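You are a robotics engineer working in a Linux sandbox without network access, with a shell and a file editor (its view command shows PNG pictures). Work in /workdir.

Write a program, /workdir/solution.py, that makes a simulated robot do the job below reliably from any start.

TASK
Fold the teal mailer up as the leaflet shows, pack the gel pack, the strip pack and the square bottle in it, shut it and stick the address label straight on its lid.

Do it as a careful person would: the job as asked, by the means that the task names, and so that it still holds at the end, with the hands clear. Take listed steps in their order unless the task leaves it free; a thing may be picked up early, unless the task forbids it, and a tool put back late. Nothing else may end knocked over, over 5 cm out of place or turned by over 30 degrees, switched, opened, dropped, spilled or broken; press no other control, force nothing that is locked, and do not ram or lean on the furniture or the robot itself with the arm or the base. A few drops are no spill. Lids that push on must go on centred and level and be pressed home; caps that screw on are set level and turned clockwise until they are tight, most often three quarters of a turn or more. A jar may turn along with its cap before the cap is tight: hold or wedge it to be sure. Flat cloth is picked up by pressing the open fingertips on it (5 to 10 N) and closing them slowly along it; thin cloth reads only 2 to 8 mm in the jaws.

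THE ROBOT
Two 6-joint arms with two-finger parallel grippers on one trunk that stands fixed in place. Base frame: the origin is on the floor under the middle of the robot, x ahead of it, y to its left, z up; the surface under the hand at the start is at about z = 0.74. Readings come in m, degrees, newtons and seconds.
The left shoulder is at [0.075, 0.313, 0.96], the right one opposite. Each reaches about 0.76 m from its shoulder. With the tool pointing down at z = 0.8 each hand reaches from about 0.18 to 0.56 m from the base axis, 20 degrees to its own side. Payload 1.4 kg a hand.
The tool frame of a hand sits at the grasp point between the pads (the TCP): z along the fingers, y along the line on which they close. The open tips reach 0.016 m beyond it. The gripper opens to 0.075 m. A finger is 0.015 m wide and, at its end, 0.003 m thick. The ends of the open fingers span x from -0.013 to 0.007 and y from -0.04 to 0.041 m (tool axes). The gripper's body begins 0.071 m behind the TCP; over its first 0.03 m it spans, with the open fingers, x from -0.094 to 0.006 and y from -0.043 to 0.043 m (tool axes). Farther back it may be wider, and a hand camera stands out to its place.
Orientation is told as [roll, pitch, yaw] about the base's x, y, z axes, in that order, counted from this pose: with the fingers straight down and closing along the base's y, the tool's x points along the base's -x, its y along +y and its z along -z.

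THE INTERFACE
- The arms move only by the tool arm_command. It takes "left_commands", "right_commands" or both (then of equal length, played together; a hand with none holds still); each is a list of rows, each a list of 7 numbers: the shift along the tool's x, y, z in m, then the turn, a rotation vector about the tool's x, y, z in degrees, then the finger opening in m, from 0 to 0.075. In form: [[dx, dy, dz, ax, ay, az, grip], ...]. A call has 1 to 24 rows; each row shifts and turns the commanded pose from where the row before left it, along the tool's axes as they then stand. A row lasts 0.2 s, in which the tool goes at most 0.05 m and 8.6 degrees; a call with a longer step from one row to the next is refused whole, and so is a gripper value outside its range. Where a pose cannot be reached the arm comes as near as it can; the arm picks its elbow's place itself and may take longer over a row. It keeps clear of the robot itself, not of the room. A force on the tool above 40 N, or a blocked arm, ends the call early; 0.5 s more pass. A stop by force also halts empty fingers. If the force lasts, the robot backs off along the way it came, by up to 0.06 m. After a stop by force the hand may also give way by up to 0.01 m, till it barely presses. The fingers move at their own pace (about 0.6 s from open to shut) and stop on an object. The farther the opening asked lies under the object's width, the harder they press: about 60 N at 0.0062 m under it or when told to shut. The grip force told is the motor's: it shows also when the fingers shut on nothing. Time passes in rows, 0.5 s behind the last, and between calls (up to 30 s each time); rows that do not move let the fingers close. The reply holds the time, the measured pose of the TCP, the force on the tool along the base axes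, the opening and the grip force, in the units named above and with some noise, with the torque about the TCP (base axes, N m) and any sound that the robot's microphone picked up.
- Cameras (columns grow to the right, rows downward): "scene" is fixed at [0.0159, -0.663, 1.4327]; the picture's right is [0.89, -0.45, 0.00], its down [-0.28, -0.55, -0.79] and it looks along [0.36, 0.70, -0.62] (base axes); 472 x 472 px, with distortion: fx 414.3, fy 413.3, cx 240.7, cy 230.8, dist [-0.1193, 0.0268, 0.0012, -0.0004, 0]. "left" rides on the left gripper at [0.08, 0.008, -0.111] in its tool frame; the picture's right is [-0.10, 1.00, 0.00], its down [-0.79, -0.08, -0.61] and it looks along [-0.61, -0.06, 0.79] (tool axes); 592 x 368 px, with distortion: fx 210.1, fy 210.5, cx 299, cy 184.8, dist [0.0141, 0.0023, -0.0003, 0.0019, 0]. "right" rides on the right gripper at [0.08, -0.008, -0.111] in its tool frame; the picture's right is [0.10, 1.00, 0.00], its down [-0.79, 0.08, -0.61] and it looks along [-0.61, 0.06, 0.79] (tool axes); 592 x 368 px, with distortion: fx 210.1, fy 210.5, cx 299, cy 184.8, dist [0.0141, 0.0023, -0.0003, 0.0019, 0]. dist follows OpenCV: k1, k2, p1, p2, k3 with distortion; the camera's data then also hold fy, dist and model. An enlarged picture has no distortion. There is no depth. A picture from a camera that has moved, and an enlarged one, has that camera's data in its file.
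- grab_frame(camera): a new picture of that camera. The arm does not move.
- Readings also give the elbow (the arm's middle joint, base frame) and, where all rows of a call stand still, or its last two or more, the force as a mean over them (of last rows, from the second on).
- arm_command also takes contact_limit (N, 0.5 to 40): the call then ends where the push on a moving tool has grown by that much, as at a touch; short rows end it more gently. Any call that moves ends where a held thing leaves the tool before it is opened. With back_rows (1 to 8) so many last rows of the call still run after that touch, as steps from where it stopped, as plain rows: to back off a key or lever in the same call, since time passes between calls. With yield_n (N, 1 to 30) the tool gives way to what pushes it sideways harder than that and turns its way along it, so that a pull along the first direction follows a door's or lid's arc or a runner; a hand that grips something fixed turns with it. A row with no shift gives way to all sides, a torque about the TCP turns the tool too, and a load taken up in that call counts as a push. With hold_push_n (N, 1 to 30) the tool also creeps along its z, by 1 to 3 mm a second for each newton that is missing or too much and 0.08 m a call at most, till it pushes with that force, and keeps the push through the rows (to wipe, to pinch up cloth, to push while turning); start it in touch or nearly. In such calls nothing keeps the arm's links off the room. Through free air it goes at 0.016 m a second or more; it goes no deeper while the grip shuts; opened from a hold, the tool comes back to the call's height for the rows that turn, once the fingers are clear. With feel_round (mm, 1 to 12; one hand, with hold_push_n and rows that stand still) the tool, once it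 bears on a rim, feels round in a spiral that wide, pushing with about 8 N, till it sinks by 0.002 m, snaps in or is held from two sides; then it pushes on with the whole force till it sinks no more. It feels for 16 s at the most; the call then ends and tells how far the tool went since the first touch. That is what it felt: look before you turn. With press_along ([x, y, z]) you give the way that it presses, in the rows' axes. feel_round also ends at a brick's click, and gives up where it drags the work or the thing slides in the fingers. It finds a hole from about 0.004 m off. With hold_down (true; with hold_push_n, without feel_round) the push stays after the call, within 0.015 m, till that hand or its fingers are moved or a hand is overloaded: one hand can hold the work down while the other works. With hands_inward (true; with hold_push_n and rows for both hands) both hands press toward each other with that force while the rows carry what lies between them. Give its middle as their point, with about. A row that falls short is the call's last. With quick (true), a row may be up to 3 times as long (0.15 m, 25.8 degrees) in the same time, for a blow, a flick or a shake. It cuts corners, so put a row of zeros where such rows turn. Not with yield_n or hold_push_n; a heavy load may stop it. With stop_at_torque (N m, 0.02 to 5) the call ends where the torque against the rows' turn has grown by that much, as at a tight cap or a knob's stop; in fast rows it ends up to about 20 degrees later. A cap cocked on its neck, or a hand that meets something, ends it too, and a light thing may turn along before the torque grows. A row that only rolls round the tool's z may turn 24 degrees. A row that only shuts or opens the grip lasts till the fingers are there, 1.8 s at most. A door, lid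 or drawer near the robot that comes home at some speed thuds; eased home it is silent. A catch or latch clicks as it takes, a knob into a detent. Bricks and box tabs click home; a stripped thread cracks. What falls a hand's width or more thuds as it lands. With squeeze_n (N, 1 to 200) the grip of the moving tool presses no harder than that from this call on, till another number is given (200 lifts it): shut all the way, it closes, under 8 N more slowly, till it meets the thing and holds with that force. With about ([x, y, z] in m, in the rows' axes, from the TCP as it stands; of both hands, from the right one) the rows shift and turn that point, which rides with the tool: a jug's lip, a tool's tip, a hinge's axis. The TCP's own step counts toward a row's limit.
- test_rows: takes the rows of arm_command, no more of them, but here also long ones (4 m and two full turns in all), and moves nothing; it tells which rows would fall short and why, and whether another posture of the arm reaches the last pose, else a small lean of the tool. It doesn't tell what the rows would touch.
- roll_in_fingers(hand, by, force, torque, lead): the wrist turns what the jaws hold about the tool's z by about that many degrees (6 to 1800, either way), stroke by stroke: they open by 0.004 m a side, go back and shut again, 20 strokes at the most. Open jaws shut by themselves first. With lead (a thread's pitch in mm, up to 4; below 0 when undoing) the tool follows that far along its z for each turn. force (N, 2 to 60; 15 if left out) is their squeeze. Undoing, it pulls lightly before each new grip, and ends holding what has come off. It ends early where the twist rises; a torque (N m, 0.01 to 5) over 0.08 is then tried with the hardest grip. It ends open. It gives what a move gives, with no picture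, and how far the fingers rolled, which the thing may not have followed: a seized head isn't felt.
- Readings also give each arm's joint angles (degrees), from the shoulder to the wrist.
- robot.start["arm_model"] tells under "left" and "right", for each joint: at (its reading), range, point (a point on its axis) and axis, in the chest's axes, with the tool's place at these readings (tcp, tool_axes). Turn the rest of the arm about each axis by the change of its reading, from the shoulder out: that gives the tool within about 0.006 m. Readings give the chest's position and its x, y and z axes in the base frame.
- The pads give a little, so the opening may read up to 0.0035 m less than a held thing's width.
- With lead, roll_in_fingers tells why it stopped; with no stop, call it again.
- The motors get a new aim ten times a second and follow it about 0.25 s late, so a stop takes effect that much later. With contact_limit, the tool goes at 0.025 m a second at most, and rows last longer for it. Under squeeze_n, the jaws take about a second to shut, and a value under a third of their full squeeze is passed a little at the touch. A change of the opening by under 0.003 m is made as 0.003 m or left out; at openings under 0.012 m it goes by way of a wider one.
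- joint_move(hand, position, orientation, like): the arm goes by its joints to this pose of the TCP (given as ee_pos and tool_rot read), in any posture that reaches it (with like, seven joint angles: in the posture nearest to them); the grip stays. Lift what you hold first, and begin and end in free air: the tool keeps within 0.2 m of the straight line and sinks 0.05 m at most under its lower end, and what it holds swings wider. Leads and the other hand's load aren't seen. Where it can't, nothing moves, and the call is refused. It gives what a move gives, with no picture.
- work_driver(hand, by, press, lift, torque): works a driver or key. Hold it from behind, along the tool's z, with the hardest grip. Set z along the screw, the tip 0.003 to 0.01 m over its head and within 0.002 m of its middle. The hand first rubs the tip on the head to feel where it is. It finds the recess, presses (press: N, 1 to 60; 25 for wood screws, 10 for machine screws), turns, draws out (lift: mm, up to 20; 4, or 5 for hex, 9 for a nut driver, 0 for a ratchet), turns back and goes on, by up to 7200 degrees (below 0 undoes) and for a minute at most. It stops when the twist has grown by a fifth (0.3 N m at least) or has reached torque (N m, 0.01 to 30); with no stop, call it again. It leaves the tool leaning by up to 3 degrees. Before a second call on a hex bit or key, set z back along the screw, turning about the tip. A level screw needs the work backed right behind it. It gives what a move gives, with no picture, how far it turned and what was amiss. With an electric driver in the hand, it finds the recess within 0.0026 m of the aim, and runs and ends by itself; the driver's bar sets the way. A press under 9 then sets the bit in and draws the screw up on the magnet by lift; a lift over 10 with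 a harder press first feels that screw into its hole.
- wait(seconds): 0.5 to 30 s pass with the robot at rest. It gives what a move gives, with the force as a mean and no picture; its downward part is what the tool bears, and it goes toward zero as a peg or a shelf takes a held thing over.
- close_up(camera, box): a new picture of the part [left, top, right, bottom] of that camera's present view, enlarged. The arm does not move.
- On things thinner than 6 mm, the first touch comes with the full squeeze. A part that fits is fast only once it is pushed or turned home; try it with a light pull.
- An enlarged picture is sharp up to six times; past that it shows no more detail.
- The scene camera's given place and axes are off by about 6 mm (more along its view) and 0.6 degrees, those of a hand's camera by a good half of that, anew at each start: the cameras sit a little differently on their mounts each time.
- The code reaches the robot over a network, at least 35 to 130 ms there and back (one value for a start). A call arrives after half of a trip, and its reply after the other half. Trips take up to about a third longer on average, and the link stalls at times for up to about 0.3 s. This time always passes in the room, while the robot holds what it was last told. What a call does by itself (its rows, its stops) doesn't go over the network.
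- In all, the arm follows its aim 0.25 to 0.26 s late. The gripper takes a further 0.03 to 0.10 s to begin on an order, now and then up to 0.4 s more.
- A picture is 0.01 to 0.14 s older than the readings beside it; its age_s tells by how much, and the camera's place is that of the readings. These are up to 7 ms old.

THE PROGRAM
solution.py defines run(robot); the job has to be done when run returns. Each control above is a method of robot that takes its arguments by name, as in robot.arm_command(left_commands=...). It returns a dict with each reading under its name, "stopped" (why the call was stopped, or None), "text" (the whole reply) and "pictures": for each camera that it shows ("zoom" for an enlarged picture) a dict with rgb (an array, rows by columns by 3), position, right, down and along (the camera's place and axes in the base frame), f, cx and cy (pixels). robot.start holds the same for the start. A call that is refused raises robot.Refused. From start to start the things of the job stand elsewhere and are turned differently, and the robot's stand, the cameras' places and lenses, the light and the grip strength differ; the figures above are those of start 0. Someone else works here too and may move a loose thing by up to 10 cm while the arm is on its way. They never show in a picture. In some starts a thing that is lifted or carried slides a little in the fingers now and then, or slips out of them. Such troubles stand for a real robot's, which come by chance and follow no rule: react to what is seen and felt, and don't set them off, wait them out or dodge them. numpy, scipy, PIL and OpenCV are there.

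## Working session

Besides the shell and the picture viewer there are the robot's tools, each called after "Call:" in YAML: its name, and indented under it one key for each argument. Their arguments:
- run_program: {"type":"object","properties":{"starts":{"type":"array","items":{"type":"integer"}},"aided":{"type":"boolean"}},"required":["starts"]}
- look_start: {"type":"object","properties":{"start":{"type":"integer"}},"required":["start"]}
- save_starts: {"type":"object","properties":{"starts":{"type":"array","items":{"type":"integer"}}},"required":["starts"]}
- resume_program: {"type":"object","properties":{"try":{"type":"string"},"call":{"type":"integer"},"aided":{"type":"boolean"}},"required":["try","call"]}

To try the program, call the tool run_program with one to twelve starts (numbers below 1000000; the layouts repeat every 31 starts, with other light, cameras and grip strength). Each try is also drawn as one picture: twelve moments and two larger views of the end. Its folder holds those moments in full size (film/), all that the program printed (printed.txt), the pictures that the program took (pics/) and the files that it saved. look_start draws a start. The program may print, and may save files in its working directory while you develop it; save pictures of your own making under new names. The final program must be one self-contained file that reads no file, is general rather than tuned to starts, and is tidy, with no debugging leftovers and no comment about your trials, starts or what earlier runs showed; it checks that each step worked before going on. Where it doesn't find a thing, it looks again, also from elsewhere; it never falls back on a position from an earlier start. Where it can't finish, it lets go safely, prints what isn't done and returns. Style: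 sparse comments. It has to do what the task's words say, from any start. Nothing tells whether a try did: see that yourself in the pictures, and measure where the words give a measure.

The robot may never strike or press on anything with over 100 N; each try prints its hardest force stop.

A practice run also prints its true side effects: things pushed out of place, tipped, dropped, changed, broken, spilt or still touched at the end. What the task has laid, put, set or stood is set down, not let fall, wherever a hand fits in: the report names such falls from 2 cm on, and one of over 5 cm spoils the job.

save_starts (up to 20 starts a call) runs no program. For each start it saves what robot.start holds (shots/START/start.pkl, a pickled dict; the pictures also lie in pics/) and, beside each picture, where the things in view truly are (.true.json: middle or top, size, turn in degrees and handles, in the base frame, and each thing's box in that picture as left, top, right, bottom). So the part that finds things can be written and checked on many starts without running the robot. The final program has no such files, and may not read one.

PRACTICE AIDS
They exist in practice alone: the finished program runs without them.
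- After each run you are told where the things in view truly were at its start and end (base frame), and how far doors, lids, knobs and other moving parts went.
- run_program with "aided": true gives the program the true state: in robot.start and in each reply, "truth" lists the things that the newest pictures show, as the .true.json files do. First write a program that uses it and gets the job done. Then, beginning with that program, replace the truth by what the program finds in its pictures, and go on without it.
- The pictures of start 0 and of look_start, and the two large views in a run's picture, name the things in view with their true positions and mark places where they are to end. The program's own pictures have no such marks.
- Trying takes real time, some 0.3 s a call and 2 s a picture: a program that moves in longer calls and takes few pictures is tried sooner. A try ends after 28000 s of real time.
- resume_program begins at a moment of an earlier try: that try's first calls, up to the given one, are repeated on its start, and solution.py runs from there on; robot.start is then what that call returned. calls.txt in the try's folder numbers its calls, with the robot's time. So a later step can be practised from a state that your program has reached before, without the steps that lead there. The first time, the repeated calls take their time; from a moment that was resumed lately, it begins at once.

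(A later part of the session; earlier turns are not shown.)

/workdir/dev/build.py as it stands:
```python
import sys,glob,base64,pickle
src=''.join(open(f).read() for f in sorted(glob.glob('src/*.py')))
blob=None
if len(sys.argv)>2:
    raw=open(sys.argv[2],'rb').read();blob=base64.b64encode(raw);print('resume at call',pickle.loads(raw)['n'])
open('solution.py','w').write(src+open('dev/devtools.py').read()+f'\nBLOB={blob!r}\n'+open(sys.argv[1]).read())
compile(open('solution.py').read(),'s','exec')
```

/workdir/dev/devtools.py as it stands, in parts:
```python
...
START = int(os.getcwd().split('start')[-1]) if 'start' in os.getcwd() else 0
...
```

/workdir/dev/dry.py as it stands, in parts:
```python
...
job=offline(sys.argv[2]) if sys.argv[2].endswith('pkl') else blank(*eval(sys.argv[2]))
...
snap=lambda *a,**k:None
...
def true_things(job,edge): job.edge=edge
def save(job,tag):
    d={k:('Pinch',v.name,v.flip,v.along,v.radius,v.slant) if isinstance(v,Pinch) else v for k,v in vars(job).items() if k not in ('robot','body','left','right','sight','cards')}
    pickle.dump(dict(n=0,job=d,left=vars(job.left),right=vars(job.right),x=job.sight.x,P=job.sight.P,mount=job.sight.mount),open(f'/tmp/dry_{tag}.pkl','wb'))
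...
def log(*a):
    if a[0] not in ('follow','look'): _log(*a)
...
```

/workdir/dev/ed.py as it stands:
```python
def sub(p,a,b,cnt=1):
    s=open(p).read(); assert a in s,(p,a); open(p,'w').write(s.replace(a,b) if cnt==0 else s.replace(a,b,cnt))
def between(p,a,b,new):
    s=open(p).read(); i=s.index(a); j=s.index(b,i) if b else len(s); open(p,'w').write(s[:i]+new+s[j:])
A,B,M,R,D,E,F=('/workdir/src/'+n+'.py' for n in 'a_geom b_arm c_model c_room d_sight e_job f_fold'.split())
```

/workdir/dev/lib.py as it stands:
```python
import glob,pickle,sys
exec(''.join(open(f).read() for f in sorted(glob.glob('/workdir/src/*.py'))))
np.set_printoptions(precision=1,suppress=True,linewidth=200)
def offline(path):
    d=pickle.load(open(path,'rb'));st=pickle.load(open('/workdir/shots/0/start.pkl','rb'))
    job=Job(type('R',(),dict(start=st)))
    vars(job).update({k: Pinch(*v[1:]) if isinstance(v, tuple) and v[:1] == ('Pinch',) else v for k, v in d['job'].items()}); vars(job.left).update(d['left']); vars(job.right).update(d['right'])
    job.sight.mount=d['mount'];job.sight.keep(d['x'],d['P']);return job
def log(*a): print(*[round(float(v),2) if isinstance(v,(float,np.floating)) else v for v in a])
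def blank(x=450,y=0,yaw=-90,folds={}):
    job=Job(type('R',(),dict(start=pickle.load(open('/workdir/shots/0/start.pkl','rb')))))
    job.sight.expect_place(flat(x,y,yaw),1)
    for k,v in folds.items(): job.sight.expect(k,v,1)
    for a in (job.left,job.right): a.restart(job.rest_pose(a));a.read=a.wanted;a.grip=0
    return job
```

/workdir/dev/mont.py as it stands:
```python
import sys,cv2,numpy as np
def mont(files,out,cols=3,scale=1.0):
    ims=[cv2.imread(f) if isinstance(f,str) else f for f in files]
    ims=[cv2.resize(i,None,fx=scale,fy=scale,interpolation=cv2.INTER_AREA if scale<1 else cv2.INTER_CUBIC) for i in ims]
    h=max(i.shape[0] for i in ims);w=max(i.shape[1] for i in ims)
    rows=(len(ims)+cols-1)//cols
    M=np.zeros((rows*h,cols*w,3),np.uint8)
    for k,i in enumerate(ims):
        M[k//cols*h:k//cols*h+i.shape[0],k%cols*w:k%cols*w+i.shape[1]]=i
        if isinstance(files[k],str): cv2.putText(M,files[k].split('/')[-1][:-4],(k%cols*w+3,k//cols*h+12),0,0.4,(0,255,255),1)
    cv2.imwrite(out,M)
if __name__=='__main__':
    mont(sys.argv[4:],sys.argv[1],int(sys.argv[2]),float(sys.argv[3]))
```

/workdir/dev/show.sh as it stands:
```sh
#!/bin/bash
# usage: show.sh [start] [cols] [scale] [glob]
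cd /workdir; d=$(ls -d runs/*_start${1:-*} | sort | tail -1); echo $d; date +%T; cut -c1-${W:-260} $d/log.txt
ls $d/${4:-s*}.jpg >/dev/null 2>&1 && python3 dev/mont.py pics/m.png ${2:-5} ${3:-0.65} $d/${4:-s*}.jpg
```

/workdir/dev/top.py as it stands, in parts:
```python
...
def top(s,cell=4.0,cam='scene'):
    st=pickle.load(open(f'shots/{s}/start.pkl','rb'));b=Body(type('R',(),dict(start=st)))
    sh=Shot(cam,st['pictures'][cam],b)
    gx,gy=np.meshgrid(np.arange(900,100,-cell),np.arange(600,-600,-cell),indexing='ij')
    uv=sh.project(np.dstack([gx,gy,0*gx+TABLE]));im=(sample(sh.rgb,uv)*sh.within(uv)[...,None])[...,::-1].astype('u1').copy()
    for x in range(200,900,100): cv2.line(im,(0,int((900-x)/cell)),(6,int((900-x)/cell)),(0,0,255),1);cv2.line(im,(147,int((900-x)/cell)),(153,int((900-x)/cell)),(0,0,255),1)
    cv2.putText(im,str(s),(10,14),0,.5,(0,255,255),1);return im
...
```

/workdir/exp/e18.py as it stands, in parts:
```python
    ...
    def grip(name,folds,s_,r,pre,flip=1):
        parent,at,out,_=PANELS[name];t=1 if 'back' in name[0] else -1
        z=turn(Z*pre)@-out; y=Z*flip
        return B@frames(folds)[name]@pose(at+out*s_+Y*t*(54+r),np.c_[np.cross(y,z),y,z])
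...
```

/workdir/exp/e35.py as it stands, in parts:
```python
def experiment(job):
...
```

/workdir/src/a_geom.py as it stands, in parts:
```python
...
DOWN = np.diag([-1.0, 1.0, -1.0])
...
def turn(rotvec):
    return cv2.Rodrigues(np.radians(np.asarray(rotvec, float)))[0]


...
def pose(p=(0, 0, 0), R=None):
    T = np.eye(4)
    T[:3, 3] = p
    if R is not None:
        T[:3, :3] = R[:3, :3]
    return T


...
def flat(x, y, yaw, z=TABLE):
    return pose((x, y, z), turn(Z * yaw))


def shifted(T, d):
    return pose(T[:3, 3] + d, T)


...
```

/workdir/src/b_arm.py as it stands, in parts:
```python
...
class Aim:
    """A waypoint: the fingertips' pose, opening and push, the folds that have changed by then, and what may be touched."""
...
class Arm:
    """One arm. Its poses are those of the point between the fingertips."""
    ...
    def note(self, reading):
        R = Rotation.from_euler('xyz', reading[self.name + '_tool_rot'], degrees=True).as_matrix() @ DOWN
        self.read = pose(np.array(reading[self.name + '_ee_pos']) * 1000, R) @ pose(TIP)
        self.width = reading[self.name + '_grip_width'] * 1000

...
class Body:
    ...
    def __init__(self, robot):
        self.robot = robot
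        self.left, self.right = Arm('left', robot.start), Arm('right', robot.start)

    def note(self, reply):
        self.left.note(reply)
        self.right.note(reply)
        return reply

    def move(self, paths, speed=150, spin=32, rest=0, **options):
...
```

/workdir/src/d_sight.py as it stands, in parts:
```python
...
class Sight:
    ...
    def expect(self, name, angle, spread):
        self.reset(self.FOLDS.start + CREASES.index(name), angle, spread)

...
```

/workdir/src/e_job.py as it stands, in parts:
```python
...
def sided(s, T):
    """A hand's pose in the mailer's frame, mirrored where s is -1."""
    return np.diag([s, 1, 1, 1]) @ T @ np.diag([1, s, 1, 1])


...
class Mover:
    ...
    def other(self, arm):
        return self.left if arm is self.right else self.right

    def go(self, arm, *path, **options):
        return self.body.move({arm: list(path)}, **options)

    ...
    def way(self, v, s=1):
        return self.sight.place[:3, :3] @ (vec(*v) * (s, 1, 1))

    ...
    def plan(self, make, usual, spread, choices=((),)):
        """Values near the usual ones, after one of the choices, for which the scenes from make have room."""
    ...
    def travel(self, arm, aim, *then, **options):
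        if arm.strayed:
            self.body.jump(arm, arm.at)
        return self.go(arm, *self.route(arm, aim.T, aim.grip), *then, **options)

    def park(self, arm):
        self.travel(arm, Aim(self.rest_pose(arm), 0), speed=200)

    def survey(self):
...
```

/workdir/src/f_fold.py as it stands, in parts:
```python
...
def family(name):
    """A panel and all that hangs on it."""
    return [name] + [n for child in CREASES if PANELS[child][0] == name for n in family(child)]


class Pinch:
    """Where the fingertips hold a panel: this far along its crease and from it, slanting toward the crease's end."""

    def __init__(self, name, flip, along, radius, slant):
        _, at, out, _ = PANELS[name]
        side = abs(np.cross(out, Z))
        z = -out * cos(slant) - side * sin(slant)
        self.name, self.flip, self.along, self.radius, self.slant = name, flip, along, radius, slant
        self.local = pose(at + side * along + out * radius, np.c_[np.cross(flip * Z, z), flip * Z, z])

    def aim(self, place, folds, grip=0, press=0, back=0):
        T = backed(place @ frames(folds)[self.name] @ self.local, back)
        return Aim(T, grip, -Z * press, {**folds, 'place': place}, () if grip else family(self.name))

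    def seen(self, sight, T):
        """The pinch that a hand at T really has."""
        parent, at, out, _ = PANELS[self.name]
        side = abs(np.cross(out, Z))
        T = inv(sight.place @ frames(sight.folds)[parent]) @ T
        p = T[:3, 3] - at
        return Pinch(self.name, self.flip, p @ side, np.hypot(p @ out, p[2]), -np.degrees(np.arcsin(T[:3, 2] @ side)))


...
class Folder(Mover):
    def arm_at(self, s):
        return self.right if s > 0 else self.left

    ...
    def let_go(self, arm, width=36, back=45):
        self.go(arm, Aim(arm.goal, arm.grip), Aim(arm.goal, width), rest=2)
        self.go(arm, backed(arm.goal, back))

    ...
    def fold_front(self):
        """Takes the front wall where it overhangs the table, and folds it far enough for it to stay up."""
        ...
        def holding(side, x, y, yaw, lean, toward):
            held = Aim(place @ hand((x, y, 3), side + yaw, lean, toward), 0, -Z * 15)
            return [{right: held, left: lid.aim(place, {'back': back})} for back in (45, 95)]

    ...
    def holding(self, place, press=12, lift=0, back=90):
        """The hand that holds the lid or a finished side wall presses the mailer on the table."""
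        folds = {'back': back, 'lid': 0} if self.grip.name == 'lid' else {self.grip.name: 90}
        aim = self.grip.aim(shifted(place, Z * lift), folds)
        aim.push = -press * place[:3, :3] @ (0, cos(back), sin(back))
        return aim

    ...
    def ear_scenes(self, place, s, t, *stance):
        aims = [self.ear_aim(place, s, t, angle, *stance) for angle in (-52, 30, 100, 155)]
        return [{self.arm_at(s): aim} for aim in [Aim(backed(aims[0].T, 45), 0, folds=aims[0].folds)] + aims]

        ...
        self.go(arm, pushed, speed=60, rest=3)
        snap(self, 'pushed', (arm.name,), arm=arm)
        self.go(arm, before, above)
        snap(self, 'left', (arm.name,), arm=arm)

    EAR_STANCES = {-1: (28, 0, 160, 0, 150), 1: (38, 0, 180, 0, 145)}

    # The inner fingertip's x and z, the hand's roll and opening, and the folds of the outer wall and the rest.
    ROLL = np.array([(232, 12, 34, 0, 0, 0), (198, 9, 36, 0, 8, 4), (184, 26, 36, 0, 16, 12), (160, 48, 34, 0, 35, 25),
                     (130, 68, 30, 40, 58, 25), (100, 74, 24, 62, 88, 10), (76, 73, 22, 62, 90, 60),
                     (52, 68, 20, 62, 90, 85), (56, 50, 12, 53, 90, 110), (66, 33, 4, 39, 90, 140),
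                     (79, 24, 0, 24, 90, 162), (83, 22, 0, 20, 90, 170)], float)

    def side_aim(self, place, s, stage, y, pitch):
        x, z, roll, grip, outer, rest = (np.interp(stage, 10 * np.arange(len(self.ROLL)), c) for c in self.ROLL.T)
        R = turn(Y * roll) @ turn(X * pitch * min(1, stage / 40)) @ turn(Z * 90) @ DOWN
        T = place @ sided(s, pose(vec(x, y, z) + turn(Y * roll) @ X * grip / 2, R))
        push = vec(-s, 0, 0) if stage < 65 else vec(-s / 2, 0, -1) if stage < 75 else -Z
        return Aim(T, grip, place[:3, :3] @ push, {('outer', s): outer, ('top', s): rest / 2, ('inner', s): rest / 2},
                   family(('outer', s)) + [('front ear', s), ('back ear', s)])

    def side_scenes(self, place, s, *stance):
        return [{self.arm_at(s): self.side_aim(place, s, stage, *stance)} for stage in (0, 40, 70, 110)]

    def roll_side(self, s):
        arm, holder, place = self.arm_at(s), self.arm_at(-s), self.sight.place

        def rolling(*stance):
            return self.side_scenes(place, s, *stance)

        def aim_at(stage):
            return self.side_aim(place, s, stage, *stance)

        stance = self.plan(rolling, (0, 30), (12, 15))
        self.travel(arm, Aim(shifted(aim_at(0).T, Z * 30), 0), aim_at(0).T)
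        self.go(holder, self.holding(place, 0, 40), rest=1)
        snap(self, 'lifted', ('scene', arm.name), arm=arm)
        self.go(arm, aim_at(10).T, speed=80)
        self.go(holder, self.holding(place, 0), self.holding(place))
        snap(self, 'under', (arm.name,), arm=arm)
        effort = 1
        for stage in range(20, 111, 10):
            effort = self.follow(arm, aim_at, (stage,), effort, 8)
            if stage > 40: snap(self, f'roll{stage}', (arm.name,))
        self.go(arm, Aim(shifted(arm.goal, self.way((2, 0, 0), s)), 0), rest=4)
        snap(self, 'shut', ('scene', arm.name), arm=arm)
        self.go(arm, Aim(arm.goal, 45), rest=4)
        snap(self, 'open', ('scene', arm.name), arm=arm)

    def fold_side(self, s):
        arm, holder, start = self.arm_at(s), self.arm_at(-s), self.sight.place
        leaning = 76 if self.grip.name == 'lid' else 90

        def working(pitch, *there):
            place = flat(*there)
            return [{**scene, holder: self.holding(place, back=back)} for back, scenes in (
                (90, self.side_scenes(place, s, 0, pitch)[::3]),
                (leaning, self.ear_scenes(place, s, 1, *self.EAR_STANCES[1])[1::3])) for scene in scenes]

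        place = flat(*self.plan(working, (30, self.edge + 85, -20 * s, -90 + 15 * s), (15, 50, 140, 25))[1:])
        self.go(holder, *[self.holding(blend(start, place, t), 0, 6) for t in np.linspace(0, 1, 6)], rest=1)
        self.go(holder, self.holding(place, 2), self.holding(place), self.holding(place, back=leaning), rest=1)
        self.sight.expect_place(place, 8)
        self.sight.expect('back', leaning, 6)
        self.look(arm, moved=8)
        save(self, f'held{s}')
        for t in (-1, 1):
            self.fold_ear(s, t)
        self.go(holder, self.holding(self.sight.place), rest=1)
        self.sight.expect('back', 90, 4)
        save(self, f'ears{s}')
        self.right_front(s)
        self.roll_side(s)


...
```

Call:
resume_program:
  try: "056_start6"
  call: 138
  aided: true

```text
start 6: the program ran to its end; ended at 269 s after 20 calls; force stops 0; side effects: none; picture: runs/057_start6/film.png
truly, at the start (base frame, m): teal mailer middle [0.43, -0.059, 0.741], turned -93.0 degrees; gel pack middle [0.517, 0.254, 0.748], turned 119.0 degrees; teal mailer inside top [0.434, -0.059, 0.743], turned -93.0 degrees; strip pack middle [0.413, 0.264, 0.748], turned 61.0 degrees; square bottle middle [0.606, 0.359, 0.755], turned 9.0 degrees; address label middle [0.503, -0.371, 0.815], turned -95.0 degrees; teal mailer right front ear middle [0.343, -0.173, 0.741], turned to -0.0 degrees (shut 90.0, open 0.0); teal mailer front wall middle [0.348, -0.055, 0.741], turned to -0.0 degrees (shut 90.0, open 0.0); teal mailer right outer wall middle [0.424, -0.186, 0.741], turned to -0.0 degrees (shut 90.0, open 0.0); teal mailer right wall top middle [0.422, -0.218, 0.741], turned to 0.0 degrees (shut 90.0, open 0.0); teal mailer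 right inner wall middle [0.421, -0.25, 0.741], turned to 0.0 degrees (shut 90.0, open 0.0); teal mailer left front ear middle [0.354, 0.064, 0.741], turned to -0.0 degrees (shut 90.0, open 0.0); teal mailer right back ear middle [0.506, -0.181, 0.741], turned to 0.0 degrees (shut 90.0, open 0.0); teal mailer back wall middle [0.513, -0.063, 0.741], turned to -0.0 degrees (shut 90.0, open 0.0); teal mailer left outer wall middle [0.436, 0.069, 0.741], turned to -0.0 degrees (shut 90.0, open 0.0); teal mailer left wall top middle [0.438, 0.101, 0.741], turned to 0.0 degrees (shut 90.0, open 0.0)
truly, at the end (base frame, m): teal mailer middle [0.417, 0.033, 0.741], turned -84.0 degrees; gel pack middle [0.517, 0.254, 0.748], turned 119.0 degrees; teal mailer inside top [0.421, 0.034, 0.743], turned -84.0 degrees; strip pack middle [0.442, 0.304, 0.748], turned 81.0 degrees; square bottle middle [0.606, 0.359, 0.755], turned 9.0 degrees; address label middle [0.503, -0.371, 0.815], turned -95.0 degrees; teal mailer left lid wing middle [0.463, 0.147, 0.852], turned to -0.2 degrees (shut 90.0, open 0.0); teal mailer right wall top middle [0.426, -0.062, 0.8], turned to 80.5 degrees (shut 90.0, open 0.0); teal mailer right inner wall middle [0.426, -0.058, 0.772], turned to 98.7 degrees (shut 90.0, open 0.0); teal mailer right outer wall middle [0.427, -0.065, 0.771], turned to 89.6 degrees (shut 90.0, open 0.0); teal mailer right lid wing middle [0.485, -0.069, 0.853], turned to 0.1 degrees (shut 90.0, open 0.0); teal mailer right front ear middle [0.395, -0.065, 0.77], turned to 89.5 degrees (shut 90.0, open 0.0); teal mailer right back ear middle [0.458, -0.058, 0.77], turned to 89.5 degrees (shut 90.0, open 0.0); teal mailer left back ear middle [0.459, 0.157, 0.769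], turned to -0.9 degrees (shut 90.0, open 0.0); teal mailer lid middle [0.474, 0.039, 0.852], turned to 0.7 degrees (shut 90.0, open 0.0); teal mailer left outer wall middle [0.403, 0.16, 0.742], turned to 0.1 degrees (shut 90.0, open 0.0)
truly, parts that move: teal mailer right front ear turns from 90 (shut) to 0 (open) degrees: -0 at the start, -0 to 90 on the way, 89.5 at the end; teal mailer front wall turns from 90 (shut) to 0 (open) degrees: -0 at the start, -0 to 92.6 on the way, 87.8 at the end; teal mailer right outer wall turns from 90 (shut) to 0 (open) degrees: -0 at the start, -0 to 90.4 on the way, 89.6 at the end; teal mailer right wall top turns from 90 (shut) to 0 (open) degrees: 0 at the start, 0 to 98 on the way, 80.5 at the end; teal mailer right inner wall turns from 90 (shut) to 0 (open) degrees: 0 at the start, 0 to 106.4 on the way, 98.7 at the end; teal mailer left front ear turns from 90 (shut) to 0 (open) degrees: -0 at the start, -0 to -0 on the way, -0 at the end; teal mailer right back ear turns from 90 (shut) to 0 (open) degrees: 0 at the start, 0 to 90 on the way, 89.5 at the end; teal mailer back wall turns from 90 (shut) to 0 (open) degrees: -0 at the start, -0 to 87.9 on the way, 87.8 at the end
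```

```bash
cd /workdir; W=300 dev/show.sh 6 4 0.7
```

```text
runs/057_start6
00:06:08
[2] ['stopped', 'text', 'clock', 'chest position', 'chest axes', 'truth', 'pictures'] ight_mean force: [-1.64, -1.32, -0.5]
right_ft_torque: [0.02, -0.02, 0.01]
right_grip_width: 0.0
right_gripper_force: 43.1
right_joint angles: [34.1, 33.5, 0.0, 95.1, 35.8, 97.9, 26.9]
right_elbow: [0.1969, -0.2068, 1.1801]
right joints allow a turn about the tool's z of: [90.0, -150.0]
chest position: [-0.0003, 0.0001, 0.9598]
chest axes: [[1.0, 0.0, 0.0002], [0.0, 1.0, 0.0], [-0.0002, 0.0, 1.0]]
[4] off [0.415, 0.038, 0.742] -83.0 t0 tR=77 iR=102 oR=90 feR=90 beL=-1 beR=90 lid=4 back=87 | r at [97.6 -9.1 76.5] goal [95. -5. 80.] F [ 0.  -0.1  0.9] w 0.0
[5]    ! arm_command  ['heard: click, click']
[6] push2 [0.415, 0.038, 0.741] -83.0 t0 tR=80 iR=99 oR=90 feR=90 beR=90 beL=-1 lid=4 back=87 | r at [95.9 -8.9 62.1] goal [94. -5. 61.] F [-0.3  1.  -5.2] w 0.0
[8] push6 [0.415, 0.038, 0.741] -83.0 t0 tR=80 iR=99 oR=90 feR=90 beR=90 beL=-1 lid=4 back=87 | r at [96.1 -9.2 61.7] goal [94. -5. 61.] F [-0.2  0.9 -7.6] w 0.0
[10] push12 [0.415, 0.038, 0.741] -83.0 t0 tR=80 iR=99 oR=90 feR=90 beR=90 beL=-1 lid=3 back=87 | r at [96.5 -9.7 60.9] goal [94. -5. 61.] F [ -0.2   0.9 -13.4] w 0.0
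[13] off [0.416, 0.038, 0.742] -83.0 t0 tR=80 iR=99 oR=90 feR=90 beL=-1 lid=3 beR=90 back=87 | r at [95.6 -9.  86.8] goal [94. -5. 90.] F [ 0.1 -0.1  3. ] w 0.0
[13] SAVED right
[17] free [0.417, 0.033, 0.741] -84.0 t0 tR=80 iR=99 oR=90 feR=90 beR=90 beL=-1 lid=1 | r at [95.5 -9.1 87.1] goal [94. -5. 90.] F [0.1 0.  2.8] w 0.0
[20] free [0.417, 0.033, 0.741] -84.0 t0 tR=80 iR=99 oR=90 feR=90 beR=90 beL=-1 lid=1 | r at [95.5 -9.1 87.1] goal [94. -5. 90.] F [0.1 0.  2.8] w 0.0
[20] real 42.96 cpu 1.07
```

```bash
cd /workdir; ls runs | tail -25 | tr '\n' ' '; for d in runs/040_* runs/041_* runs/042_*; do echo "== $d"; grep -Ev "\] (calib|fit|blank) " $d/log.txt | cut -c1-170 | tail -8; done; cat exp/e22.py exp/e23.py exp/e24.py | head -60
```

```text
034_start6 035_start6 036_start6 037_start6 038_start6 039_start6 040_start0 040_start7 041_start6 042_start6 043_start6 044_start6 045_start6 046_start6 047_start6 048_start6 049_start6 050_start6 051_start6 052_start6 053_start6 054_start6 055_start6 056_start6 057_start6 == runs/040_start0
[68] mid [0.363, 0.006, 0.742] -101.0 t0 wL=52 wR=1 | 
[70] free 52 [0.363, 0.006, 0.742] -101.0 t0 
[71] 155.0 157.0 52 off 0 x -353 [ 0.  1. -2.] [0.363, 0.006, 0.742] -101.0 
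[72] 171.0 174.0 52 off -3 x -373 [ 1.  0. -2.] [0.363, 0.006, 0.742] -101.0 
[73] flat [0.363, 0.006, 0.742] -101.0 t0 wL=52 wR=1 | 
[75] rest [0.363, 0.006, 0.742] -101.0 t0 wL=52 wR=1
[77] end [0.363, 0.006, 0.742] -101.0 t0  | 
[77] real 146.12 cpu 12.23
== runs/040_start7
[67] mid [0.367, -0.105, 0.741] -28.0 t0 front=1 | 
[69] free 1 [0.366, -0.105, 0.742] -28.0 t0 
[70] 163.0 170.0 1 off -4 x -571 [-1.  0. -1.] [0.366, -0.105, 0.742] -28.0 
[71] 175 176.0 1 off -2 x -581 [-1.  1. -2.] [0.367, -0.105, 0.742] -28.0 
[72] flat [0.367, -0.105, 0.742] -28.0 t0 front=1 | 
[74] rest [0.367, -0.105, 0.742] -28.0 t0 front=1
[76] end [0.367, -0.105, 0.742] -28.0 t0 front=1 flap=1 | 
[76] real 150.36 cpu 14.11
== runs/041_start6
[47] 120 [0.476, -0.021, 0.742] -94.0 t0 front=50 beR=1 wR=1
[50] peak [0.472, -0.016, 0.742] -95.0 t0 front=91 beR=1 wR=1 F[  0.1  -1.  -16.6] M[-21.  44.  28.]cNm ft[ 26.  -2. -15.]
[61] held [0.471, -0.015, 0.742] -94.0 t0 front=92 beR=1 wR=1 F[  0.1  -1.  -16.6] M[-21.  44.  28.]cNm ft[ 22.  -4. -13.]
[64] 300 [0.471, -0.014, 0.742] -94.0 t0 front=53 beR=1 wR=1
[66] later [0.471, -0.014, 0.742] -94.0 t0 front=53 beR=1 wR=1
[68] later [0.471, -0.014, 0.742] -94.0 t0 front=51 beR=1 wR=1
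[70] later [0.471, -0.014, 0.742] -94.0 t0 front=50 beR=1 wR=1
[70] real 1009.13 cpu 2.51
== runs/042_start6
  File "solution.py", line 233, in move
    tracks = {arm: [(arm.sent, arm.grip)] + arm.commands(s[1:] + s[-1:] * rest) for arm, s in stations.items()}
                                            ~~~~~~~~~~~~^^^^^^^^^^^^^^^^^^^^^^^
  File "solution.py", line 189, in commands
    raise Failure(f'the {self.name} arm cannot reach far enough')
<run_path>.Failure: the left arm cannot reach far enough

[8] real 25.86 cpu 2.1
def pose_of(job,E,d,kind,lean):
    z=d*sin(lean)-Z*cos(lean); f=d*cos(lean)+Z*sin(lean)
    if kind=='in': y,off,w=f,f*30,60
    elif kind=='out': y,off,w=f,-f*3,0
    elif kind=='one': y,off,w=f,-f*10,14
    elif kind=='str': y,off,w=np.cross(z,f),-f*5,0
    x=np.cross(y,z)
    if kind!='str' and x[1]>0: x,y=-x,-y
    return job.sight.place@pose(E+off,np.c_[x,y,z]),w
def lift():
    f=true_folds(False);return apply(frames(f)['inner',-1],(-218,0,1.5))[2]-1.5
def experiment(job):
    S=job.sight;R,L=job.left,job.right
    T=job.at(-1,(-50,0,3),40,15,40);job.hold(L,(Aim(backed(T,25),0),Aim(T,0)),18);log(state(job,L))
    E,d=vec(-218,0,0),X;first=True
    for kind,lean,P in (('out',0,4),('out',10,4),('out',-10,4),('out',-20,4),('in',4,4),('in',12,4),('out',-10,2.5),('out',-10,7),('out',0,7),('out',-20,7),('out',-5,4)):
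        def tip(a,z,p,dn=0):
            T,w=pose_of(job,E+d*a+Z*z,d,kind,lean);return Aim(T,w,job.way(d*p-Z*dn))
        job.go(R,tip(-12,25,0),tip(-12,12,0))
        if first: look(job,'left',2);first=False
        job.go(R,tip(-10,0,0,2.5),tip(0,0,1.5,2.5),tip(0,0,P,2),speed=40)
        p0=apply(inv(S.place),R.at[:3,3]);t0=apply(inv(S.place),R.goal[:3,3]);out=[]
        for z in (4,10,16):
            job.go(R,tip(0,z,P),speed=50);p=apply(inv(S.place),R.at[:3,3])-p0;out.append(f'({p[0]:.0f},{p[2]:.1f}|{lift():.1f})')
            if p[0]<-12: break
        log(kind,lean,P,p0-t0,*out)
        job.go(R,Aim(shifted(R.at,Z*3),R.grip),tip(-14,25,0))
def experiment(job):
    job.sweep('front',job.left,-28,72)
    job.park(job.left);snap(job,'end');save(job,'front')
import re
def experiment(job):
    L,R=job.left,job.right
    L.bias*=0;R.bias*=0
    rng=np.random.default_rng(START);data=[]
    job.body.move({a:[Aim(job.rest_pose(a),0)] for a in (L,R)},speed=200)
    for yaw,lean,tow in ((-40,25,-70),(40,30,-80),(-120,20,-80)):
        job.go(L,Aim(hand((400,20,880),yaw,lean,tow),0),rest=2)
        n=0
        while n<45:
            p=vec(400,20,880)+rng.normal(0,(30,5,35))
            T=hand(p,rng.uniform(-70,150),rng.uniform(0,40),rng.uniform(20,130))
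            A=shifted(T,(0,-170,0))
            if min(R.room(T),R.room(A))<5: continue
            n+=1
            r=SPY.r.test_rows(right_commands=[row(R.sent,A,0),row(A,T,0)])
            data.append((L.read,L.sent,A,T,r['text']))
    pickle.dump(data,open('data.pkl','wb'))
    for d in data[:4]: log(d[-1][:200])
```

```bash
cd /workdir; cat exp/e27.py exp/e28.py | head -30; grep -l "fold_front" exp/*.py; cat dev/top.py | head -40; ls pics | head -30
```

```text
def experiment(job):
    R=job.right;S=job.sight;pl=S.place
    def mk(flip,slant):
        p=Pinch('front',45,20,slant,flip)
        return [{R:Aim(p.pose(pl,{'front':a}),3,folds={'front':a})} for a in (45,75,105)]
    flip,slant=job.plan(mk,(15,),(15,),family('front'),((1,),(-1,)))
    p=Pinch('front',45,20,slant,flip);P=lambda a:p.pose(pl,{'front':a})
    out=job.way(-Y)
    top=shifted(P(45),out*12+Z*2)
    low=p.open(shifted(top,-Z*48),75,2)
    job.travel(R,Aim(backed(low.T,55),75),low,speed=100)
    snap(job,'low',('scene','right'),((0,-60,0),120))
    job.go(R,p.open(top,40,2),Aim(top,0),rest=3,speed=60)
    snap(job,'pinch',('scene','right'),((0,-60,0),120),R)
    def crank(*angles,push=8):
        job.go(R,*[Aim(P(a),0,-Z*push) for a in angles],speed=80,rest=1)
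    def measure(tag,a):
        job.go(R,Aim(P(a),0),Aim(P(a),36),rest=2);S.shoot('scene');log(tag,truth_line())
    crank(45);snap(job,'45',('scene',),((0,-60,0),120),R)
    for hold,rest in ((0,50),(0,50),(10,55),(30,60),(120,65),(300,70)):
        crank(75,100);S.shoot('scene');log('peak',truth_line(),wrench(job,R)[:60])
        for k in range(0,hold,30): SPY.wait(seconds=min(30,hold))
        if hold: S.shoot('scene');log('held',truth_line(),wrench(job,R)[:60])
        crank(80,push=5);measure(hold,rest)
        if hold==300:
            for k in range(3): SPY.wait(seconds=30);S.shoot('scene');log('later',truth_line())
        else: job.go(R,Aim(P(rest),0),rest=3)
def experiment(job):
    job.sight.shoot('scene'); true_things(job, 356)
    log({k: v.mean(0) for k, v in job.things.items()})
exp/e28.py
exec(open('dev/lib.py').read())
import json
sys.path.insert(0,'dev');from mont import mont
def top(s,cell=4.0,cam='scene'):
    st=pickle.load(open(f'shots/{s}/start.pkl','rb'));b=Body(type('R',(),dict(start=st)))
    sh=Shot(cam,st['pictures'][cam],b)
    gx,gy=np.meshgrid(np.arange(900,100,-cell),np.arange(600,-600,-cell),indexing='ij')
    uv=sh.project(np.dstack([gx,gy,0*gx+TABLE]));im=(sample(sh.rgb,uv)*sh.within(uv)[...,None])[...,::-1].astype('u1').copy()
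    for x in range(200,900,100): cv2.line(im,(0,int((900-x)/cell)),(6,int((900-x)/cell)),(0,0,255),1);cv2.line(im,(147,int((900-x)/cell)),(153,int((900-x)/cell)),(0,0,255),1)
    cv2.putText(im,str(s),(10,14),0,.5,(0,255,255),1);return im
if __name__=='__main__': mont([top(s) for s in range(30)],'pics/m.png',5)
m.png
r.png
```

```bash
cd /workdir; python3 - <<'E'
exec(open('dev/top.py').read().split("if __name__")[0])
mont([top(s,5.0) for s in range(31)],'pics/m.png',8)
E
```

```text
(no output)
```

View /workdir/pics/m.png

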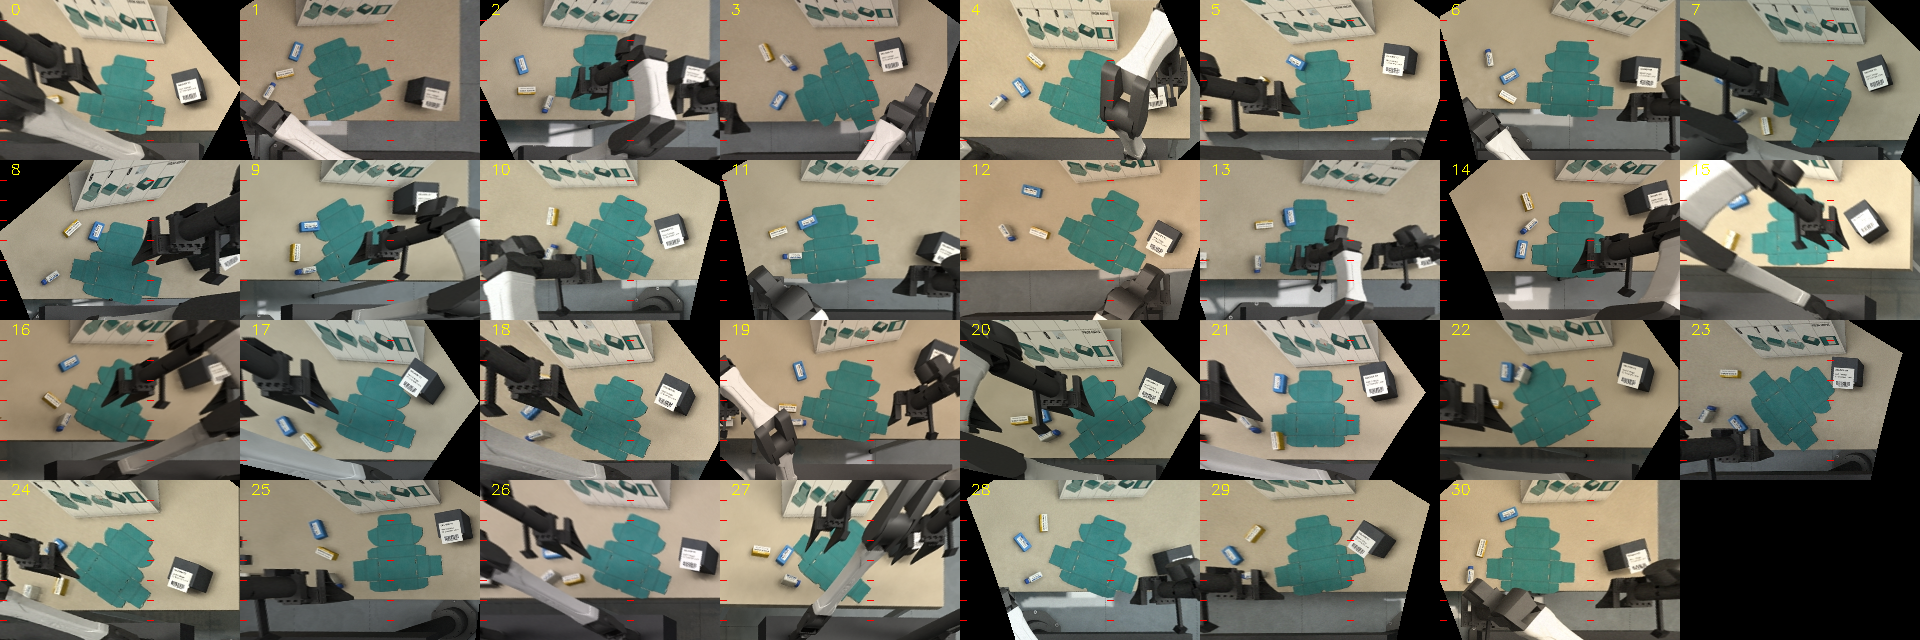

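```bash
cd /workdir; python3 - <<'E'
exec(open('dev/ed.py').read())
sub(B,"""        self.left, self.right = Arm('left', robot.start), Arm('right', robot.start)
""","""        self.left, self.right = Arm('left', robot.start), Arm('right', robot.start)
        self.clicks = 0
""")
sub(B,"""        self.right.note(reply)
""","""        self.right.note(reply)
        self.clicks += ''.join(re.findall('heard:.*', reply['text'])).count('click')
""")
sub(F,"""        self.local = pose(at + side * along + out * radius, np.c_[np.cross(flip * Z, z), flip * Z, z])
""","""        double = name[0] == 'outer'
        self.local = pose(at + side * along + out * radius + double * 3.3 * Z, np.c_[np.cross(flip * Z, z), flip * Z, z])
        self.touch = side_parts(name[1]) if double else family(name)
""")
sub(F,"() if grip else family(self.name))","() if grip else self.touch)")
sub(F,"""class Pinch:""","""def side_parts(s):
    return family(('outer', s)) + [('front ear', s), ('back ear', s)]


class Pinch:""")
sub(F,"""                   family(('outer', s)) + [('front ear', s), ('back ear', s)])""","""                   side_parts(s))""")
sub(F,"(232, 12, 34, 0, 0, 0), (198, 9, 36, 0, 8, 4), (184, 26, 36, 0, 16, 12), (160, 48, 34, 0, 35, 25),","(234, 12, 38, 0, 0, 0), (205, 10, 42, 0, 8, 4), (196, 30, 42, 0, 16, 12), (164, 50, 36, 0, 35, 25),")
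sub(F,"self.holding(place, 0, 40), rest=1)","self.holding(place, 0, 55 if self.grip.name == 'lid' else 35), rest=1)")
between(F,"        self.go(arm, Aim(shifted(arm.goal, self.way((2, 0, 0), s)), 0), rest=4)","    def fold_side","""        clicks = self.body.clicks
        self.go(arm, Aim(shifted(arm.goal, self.way((2, 0, 0), s)), 0), rest=4)
        snap(self, 'shut', (arm.name,), arm=arm)
        for name in side_parts(s):
            self.sight.expect(name, 90, 2)
        self.go(arm, Aim(arm.goal, 36), rest=1)
        top = place @ sided(s, pose((94.5, 0, 61), turn(X * stance[1]) @ turn(Z * 90) @ DOWN))
        self.go(arm, Aim(shifted(top, Z * 16), 36), Aim(shifted(top, Z * 16), 0), rest=2)
        self.go(arm, Aim(top, 0, -Z * 6), speed=60, rest=2)
        log('clicks', self.body.clicks - clicks)
        self.go(arm, shifted(top, Z * 20))
        snap(self, 'pressed', (arm.name,), arm=arm)

    def side_work(self, place, s, pitch, leaning=90):
        holder = self.arm_at(-s)
        return [{**scene, holder: self.holding(place, back=back)} for back, scenes in (
            (90, self.side_scenes(place, s, 0, pitch)[::3]),
            (leaning, self.ear_scenes(place, s, 1, *self.EAR_STANCES[1])[1::3])) for scene in scenes]

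    def take_side(self, s):
        \"\"\"The hand takes its finished side wall, and the other hand lets go.\"\"\"
        arm, place = self.arm_at(s), self.sight.place

        def taking(along, slant):
            pinch = Pinch(('outer', s), 1, along, 32, slant)
            return [{arm: pinch.aim(place, {('outer', s): 90}, 36, back=back)} for back in (45, 0)]

        along, slant = self.plan(taking, (-5, -25), (15, 20))
        self.travel(arm, *[scene[arm] for scene in taking(along, slant)])
        self.grip = Pinch(('outer', s), 1, along, 32, slant)
        self.go(arm, self.holding(place, 0), self.holding(place, 0), rest=2)
        self.go(arm, self.holding(place))
        snap(self, 'taken', (arm.name,), arm=arm)
        self.let_go(self.other(arm), 40, 60)
        self.park(self.other(arm))

""")
between(F,"        def working(pitch, *there):","        place = flat(*self.plan(working","""        def working(pitch, *there):
            return self.side_work(flat(*there), s, pitch, leaning)

""")
sub(F,"""        self.sight.expect('back', leaning, 6)
""","""        self.sight.expect('back', min(leaning, 87), 6)
""")
open('exp/e36.py','w').write('''def experiment(job):
    job.left.strayed = job.right.strayed = False
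    for name in side_parts(1): job.sight.expect(name, 90, 2)
    job.take_side(1)
    job.fold_side(-1); save(job, 'left')
''')
open('exp/e37.py','w').write('''def experiment(job):
    job.survey()
    true_things(job, {6: 356, 30: 340, 8: 295}[START % 31])
    save(job, 'cal')
    job.things = {'feeder': job.things['feeder']}
    job.fold_front(); save(job, 'front')
''')
E
python3 dev/dry.py exp/e36.py runs/057_start6/state_right.pkl -v; python3 dev/build.py exp/e36.py runs/057_start6/state_right.pkl
```

```text
plan taking [-15. -23.] [61. 72. 98. 10.  4. 50.] 0.25 
   move 903 ['right'] [56. 72. 98. 10.  3. 50.]
   move 1237 ['right'] [ 68.  72. 103.  10.   2.  50.]
   move 1238 ['right'] [64. 72. 78. 10.  2. 50.]
   move 988 ['left'] [ 22.  30. 224.  -2.  -2.  50.]
   move 989 ['left'] [ 19.  50. 221.  50.  18.  50.]
   move 903 ['left'] [25. 74. 93. 50. 10. 50.]
plan working [ 36. 441.  27. -94.] [13. 14. 81.  2.  2. 28.] 2.4 0r.finger:wR=2 1r.finger:wR=2 2r.finger:wR=2 3l.casing:wL=2 3r.finger:wR=2
   move 1251 ['right'] [ 63.  78. 104.  10.   2.  50.]
   move 1252 ['right'] [61. 72. 81. 10.  2. 50.]
plan sweeping [ 28.   0. 160.   0. 150.] [ 12.  32. 103.  30.  13.  45.] 0.0 
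   move 903 ['left'] [24. 32. 70. 50. 33. 50.]
   move 1000 ['left'] [ 26.  32. 139.  50.  50.  50.]
   move 1000 ['left'] [ 26.  32. 161.  50.  50.  50.]
   move 1000 ['left'] [ 23.  32. 178.  50.  62.  50.]
   move 1000 ['left'] [ 19.  32. 185.  50.  53.  50.]
   move 1000 ['left'] [ 16.  33. 180.  50.  55.  50.]
   move 1000 ['left'] [ 13.  33. 169.  50.  61.  46.]
   move 1000 ['left'] [ 13.  33. 169.  50.  61.  46.]
   move 1149 ['left'] [ 16.  32. 172.  27.   4.  50.]
plan sweeping [ 37.  -3. 181.  -1. 137.] [ 11.  14. 219.   8.   5.  47.] 0.09 
   move 903 ['left'] [ 25.  15. 196.  21.  17.  50.]
   move 1000 ['left'] [ 29.  15. 284.  20.  75.  50.]
   move 1000 ['left'] [ 28.  15. 258.  20.  54.  50.]
   move 1000 ['left'] [ 24.  14. 235.  26.  29.  50.]
   move 1000 ['left'] [ 19.  14. 220.  12.  11.  50.]
   move 1000 ['left'] [ 14.  16. 218.  14.   5.  50.]
   move 1000 ['left'] [ 12.  18. 221.   9.   5.  50.]
   move 1000 ['left'] [ 12.  18. 221.   9.   5.  50.]
   move 1149 ['left'] [ 14.  14. 218.  12.   5.  50.]
   move 1259 ['right'] [61. 72. 81. 15.  4. 50.]
plan pushing [ 70.   0.  15. 130.] [  7.  70. 121.  50.  16.  27.] 0.0 
   move 903 ['left'] [  7.  70. 121.  26.  16.  38.]
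   move 1163 ['left'] [  8.  70. 144.  50.  59.  27.]
   move 1165 ['left'] [  7.  70. 121.  50.  16.  38.]
plan rolling [-6. 30.] [ 33.  36. 116.  13.   2.  25.] 0.38 2l.finger:flap=2
   move 903 ['left'] [ 20.  36. 138.  50.  19.  50.]
   move 1198 ['right'] [ 58. 107. 115.  10.   2.  50.]
   move 1200 ['left'] [ 47.  31. 168.  50.  50.  50.]
   move 1201 ['right'] [61. 72. 81. 10.  2. 50.]
   move 1000 ['left'] [ 46.  49. 152.  50.  50.  50.]
   move 1000 ['left'] [ 55.  71. 137.  28.  44.  50.]
   move 1000 ['left'] [ 47.  70. 123.  22.  30.  50.]
   move 1000 ['left'] [ 48.  74. 123.  24.  24.  50.]
   move 1000 ['left'] [ 50.  76. 121.  20.   7.  50.]
   move 1000 ['left'] [ 52.  74. 119.  13.   2.  50.]
   move 1000 ['left'] [ 54.  70. 117.  12.   3.  50.]
   move 1000 ['left'] [ 57.  65. 116.  12.   2.  31.]
   move 1000 ['left'] [ 58.  60. 116.  13.   3.  23.]
   move 1000 ['left'] [ 58.  58. 116.  13.   3.  25.]
   move 1208 ['left'] [ 57.  58. 116.  13.  -4.  28.]
   move 1212 ['left'] [ 57.  58. 116.  13.   3.  28.]
   move 1214 ['left'] [ 62. 113. 128.   8.   2.  36.]
   move 1215 ['left'] [ 60.  97. 107.   8.  -0.  30.]
clicks 0
   move 1217 ['left'] [ 63. 117. 130.   7.   2.  37.]
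robot time 83 cpu 6.2
resume at call 151
```

Call:
resume_program:
  try: "057_start6"
  call: 151
  aided: true

```text
start 6: the program ran to its end; ended at 356 s after 75 calls; force stops 0; side effects: wj mailer right side is still touched; wj mailer right inner is still touched; picture: runs/058_start6/film.png
truly, at the start (base frame, m): teal mailer middle [0.43, -0.059, 0.741], turned -93.0 degrees; gel pack middle [0.517, 0.254, 0.748], turned 119.0 degrees; teal mailer inside top [0.434, -0.059, 0.743], turned -93.0 degrees; strip pack middle [0.413, 0.264, 0.748], turned 61.0 degrees; square bottle middle [0.606, 0.359, 0.755], turned 9.0 degrees; address label middle [0.503, -0.371, 0.815], turned -95.0 degrees; teal mailer right front ear middle [0.343, -0.173, 0.741], turned to -0.0 degrees (shut 90.0, open 0.0); teal mailer front wall middle [0.348, -0.055, 0.741], turned to -0.0 degrees (shut 90.0, open 0.0); teal mailer right outer wall middle [0.424, -0.186, 0.741], turned to -0.0 degrees (shut 90.0, open 0.0); teal mailer right wall top middle [0.422, -0.218, 0.741], turned to 0.0 degrees (shut 90.0, open 0.0); teal mailer right inner wall middle [0.421, -0.25, 0.741], turned to 0.0 degrees (shut 90.0, open 0.0); teal mailer left front ear middle [0.354, 0.064, 0.741], turned to -0.0 degrees (shut 90.0, open 0.0); teal mailer right back ear middle [0.506, -0.181, 0.741], turned to 0.0 degrees (shut 90.0, open 0.0); teal mailer back wall middle [0.513, -0.063, 0.741], turned to -0.0 degrees (shut 90.0, open 0.0); teal mailer left outer wall middle [0.436, 0.069, 0.741], turned to -0.0 degrees (shut 90.0, open 0.0); teal mailer left wall top middle [0.438, 0.101, 0.741], turned to 0.0 degrees (shut 90.0, open 0.0)
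truly, at the end (base frame, m): teal mailer middle [0.394, 0.027, 0.749], turned -94.0 degrees; gel pack middle [0.517, 0.254, 0.748], turned 119.0 degrees; teal mailer inside top [0.398, 0.027, 0.751], turned -94.0 degrees; strip pack middle [0.441, 0.309, 0.748], turned 79.0 degrees; square bottle middle [0.606, 0.359, 0.755], turned 9.0 degrees; address label middle [0.503, -0.371, 0.815], turned -95.0 degrees; teal mailer right front ear middle [0.351, -0.065, 0.77], turned to 89.9 degrees (shut 90.0, open 0.0); teal mailer right wall top middle [0.376, -0.067, 0.806], turned to 59.2 degrees (shut 90.0, open 0.0); teal mailer right inner wall middle [0.381, -0.064, 0.78], turned to 120.3 degrees (shut 90.0, open 0.0); teal mailer right outer wall middle [0.381, -0.071, 0.776], turned to 90.4 degrees (shut 90.0, open 0.0); teal mailer left back ear middle [0.455, 0.141, 0.789], turned to 1.1 degrees (shut 90.0, open 0.0); teal mailer right back ear middle [0.416, -0.07, 0.785], turned to 90.0 degrees (shut 90.0, open 0.0); teal mailer left lid wing middle [0.503, 0.125, 0.839], turned to 17.4 degrees (shut 90.0, open 0.0); teal mailer left outer wall middle [0.404, 0.154, 0.751], turned to 0.3 degrees (shut 90.0, open 0.0); teal mailer front wall middle [0.335, 0.031, 0.767], turned to 88.2 degrees (shut 90.0, open 0.0); teal mailer left wall top middle [0.406, 0.187, 0.752], turned to 0.0 degrees (shut 90.0, open 0.0)
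truly, parts that move: teal mailer right front ear turns from 90 (shut) to 0 (open) degrees: -0 at the start, -0 to 90 on the way, 89.9 at the end; teal mailer front wall turns from 90 (shut) to 0 (open) degrees: -0 at the start, -0 to 88.2 on the way, 88.2 at the end; teal mailer right outer wall turns from 90 (shut) to 0 (open) degrees: -0 at the start, -0 to 90.5 on the way, 90.4 at the end; teal mailer right wall top turns from 90 (shut) to 0 (open) degrees: 0 at the start, 0 to 82.7 on the way, 59.2 at the end; teal mailer right inner wall turns from 90 (shut) to 0 (open) degrees: 0 at the start, 0 to 124.1 on the way, 120.3 at the end; teal mailer left front ear turns from 90 (shut) to 0 (open) degrees: -0 at the start, -30.1 to -0 on the way, -30.1 at the end; teal mailer right back ear turns from 90 (shut) to 0 (open) degrees: 0 at the start, 0 to 90 on the way, 90 at the end; teal mailer back wall turns from 90 (shut) to 0 (open) degrees: -0 at the start, -0 to 91.4 on the way, 80.9 at the end
```

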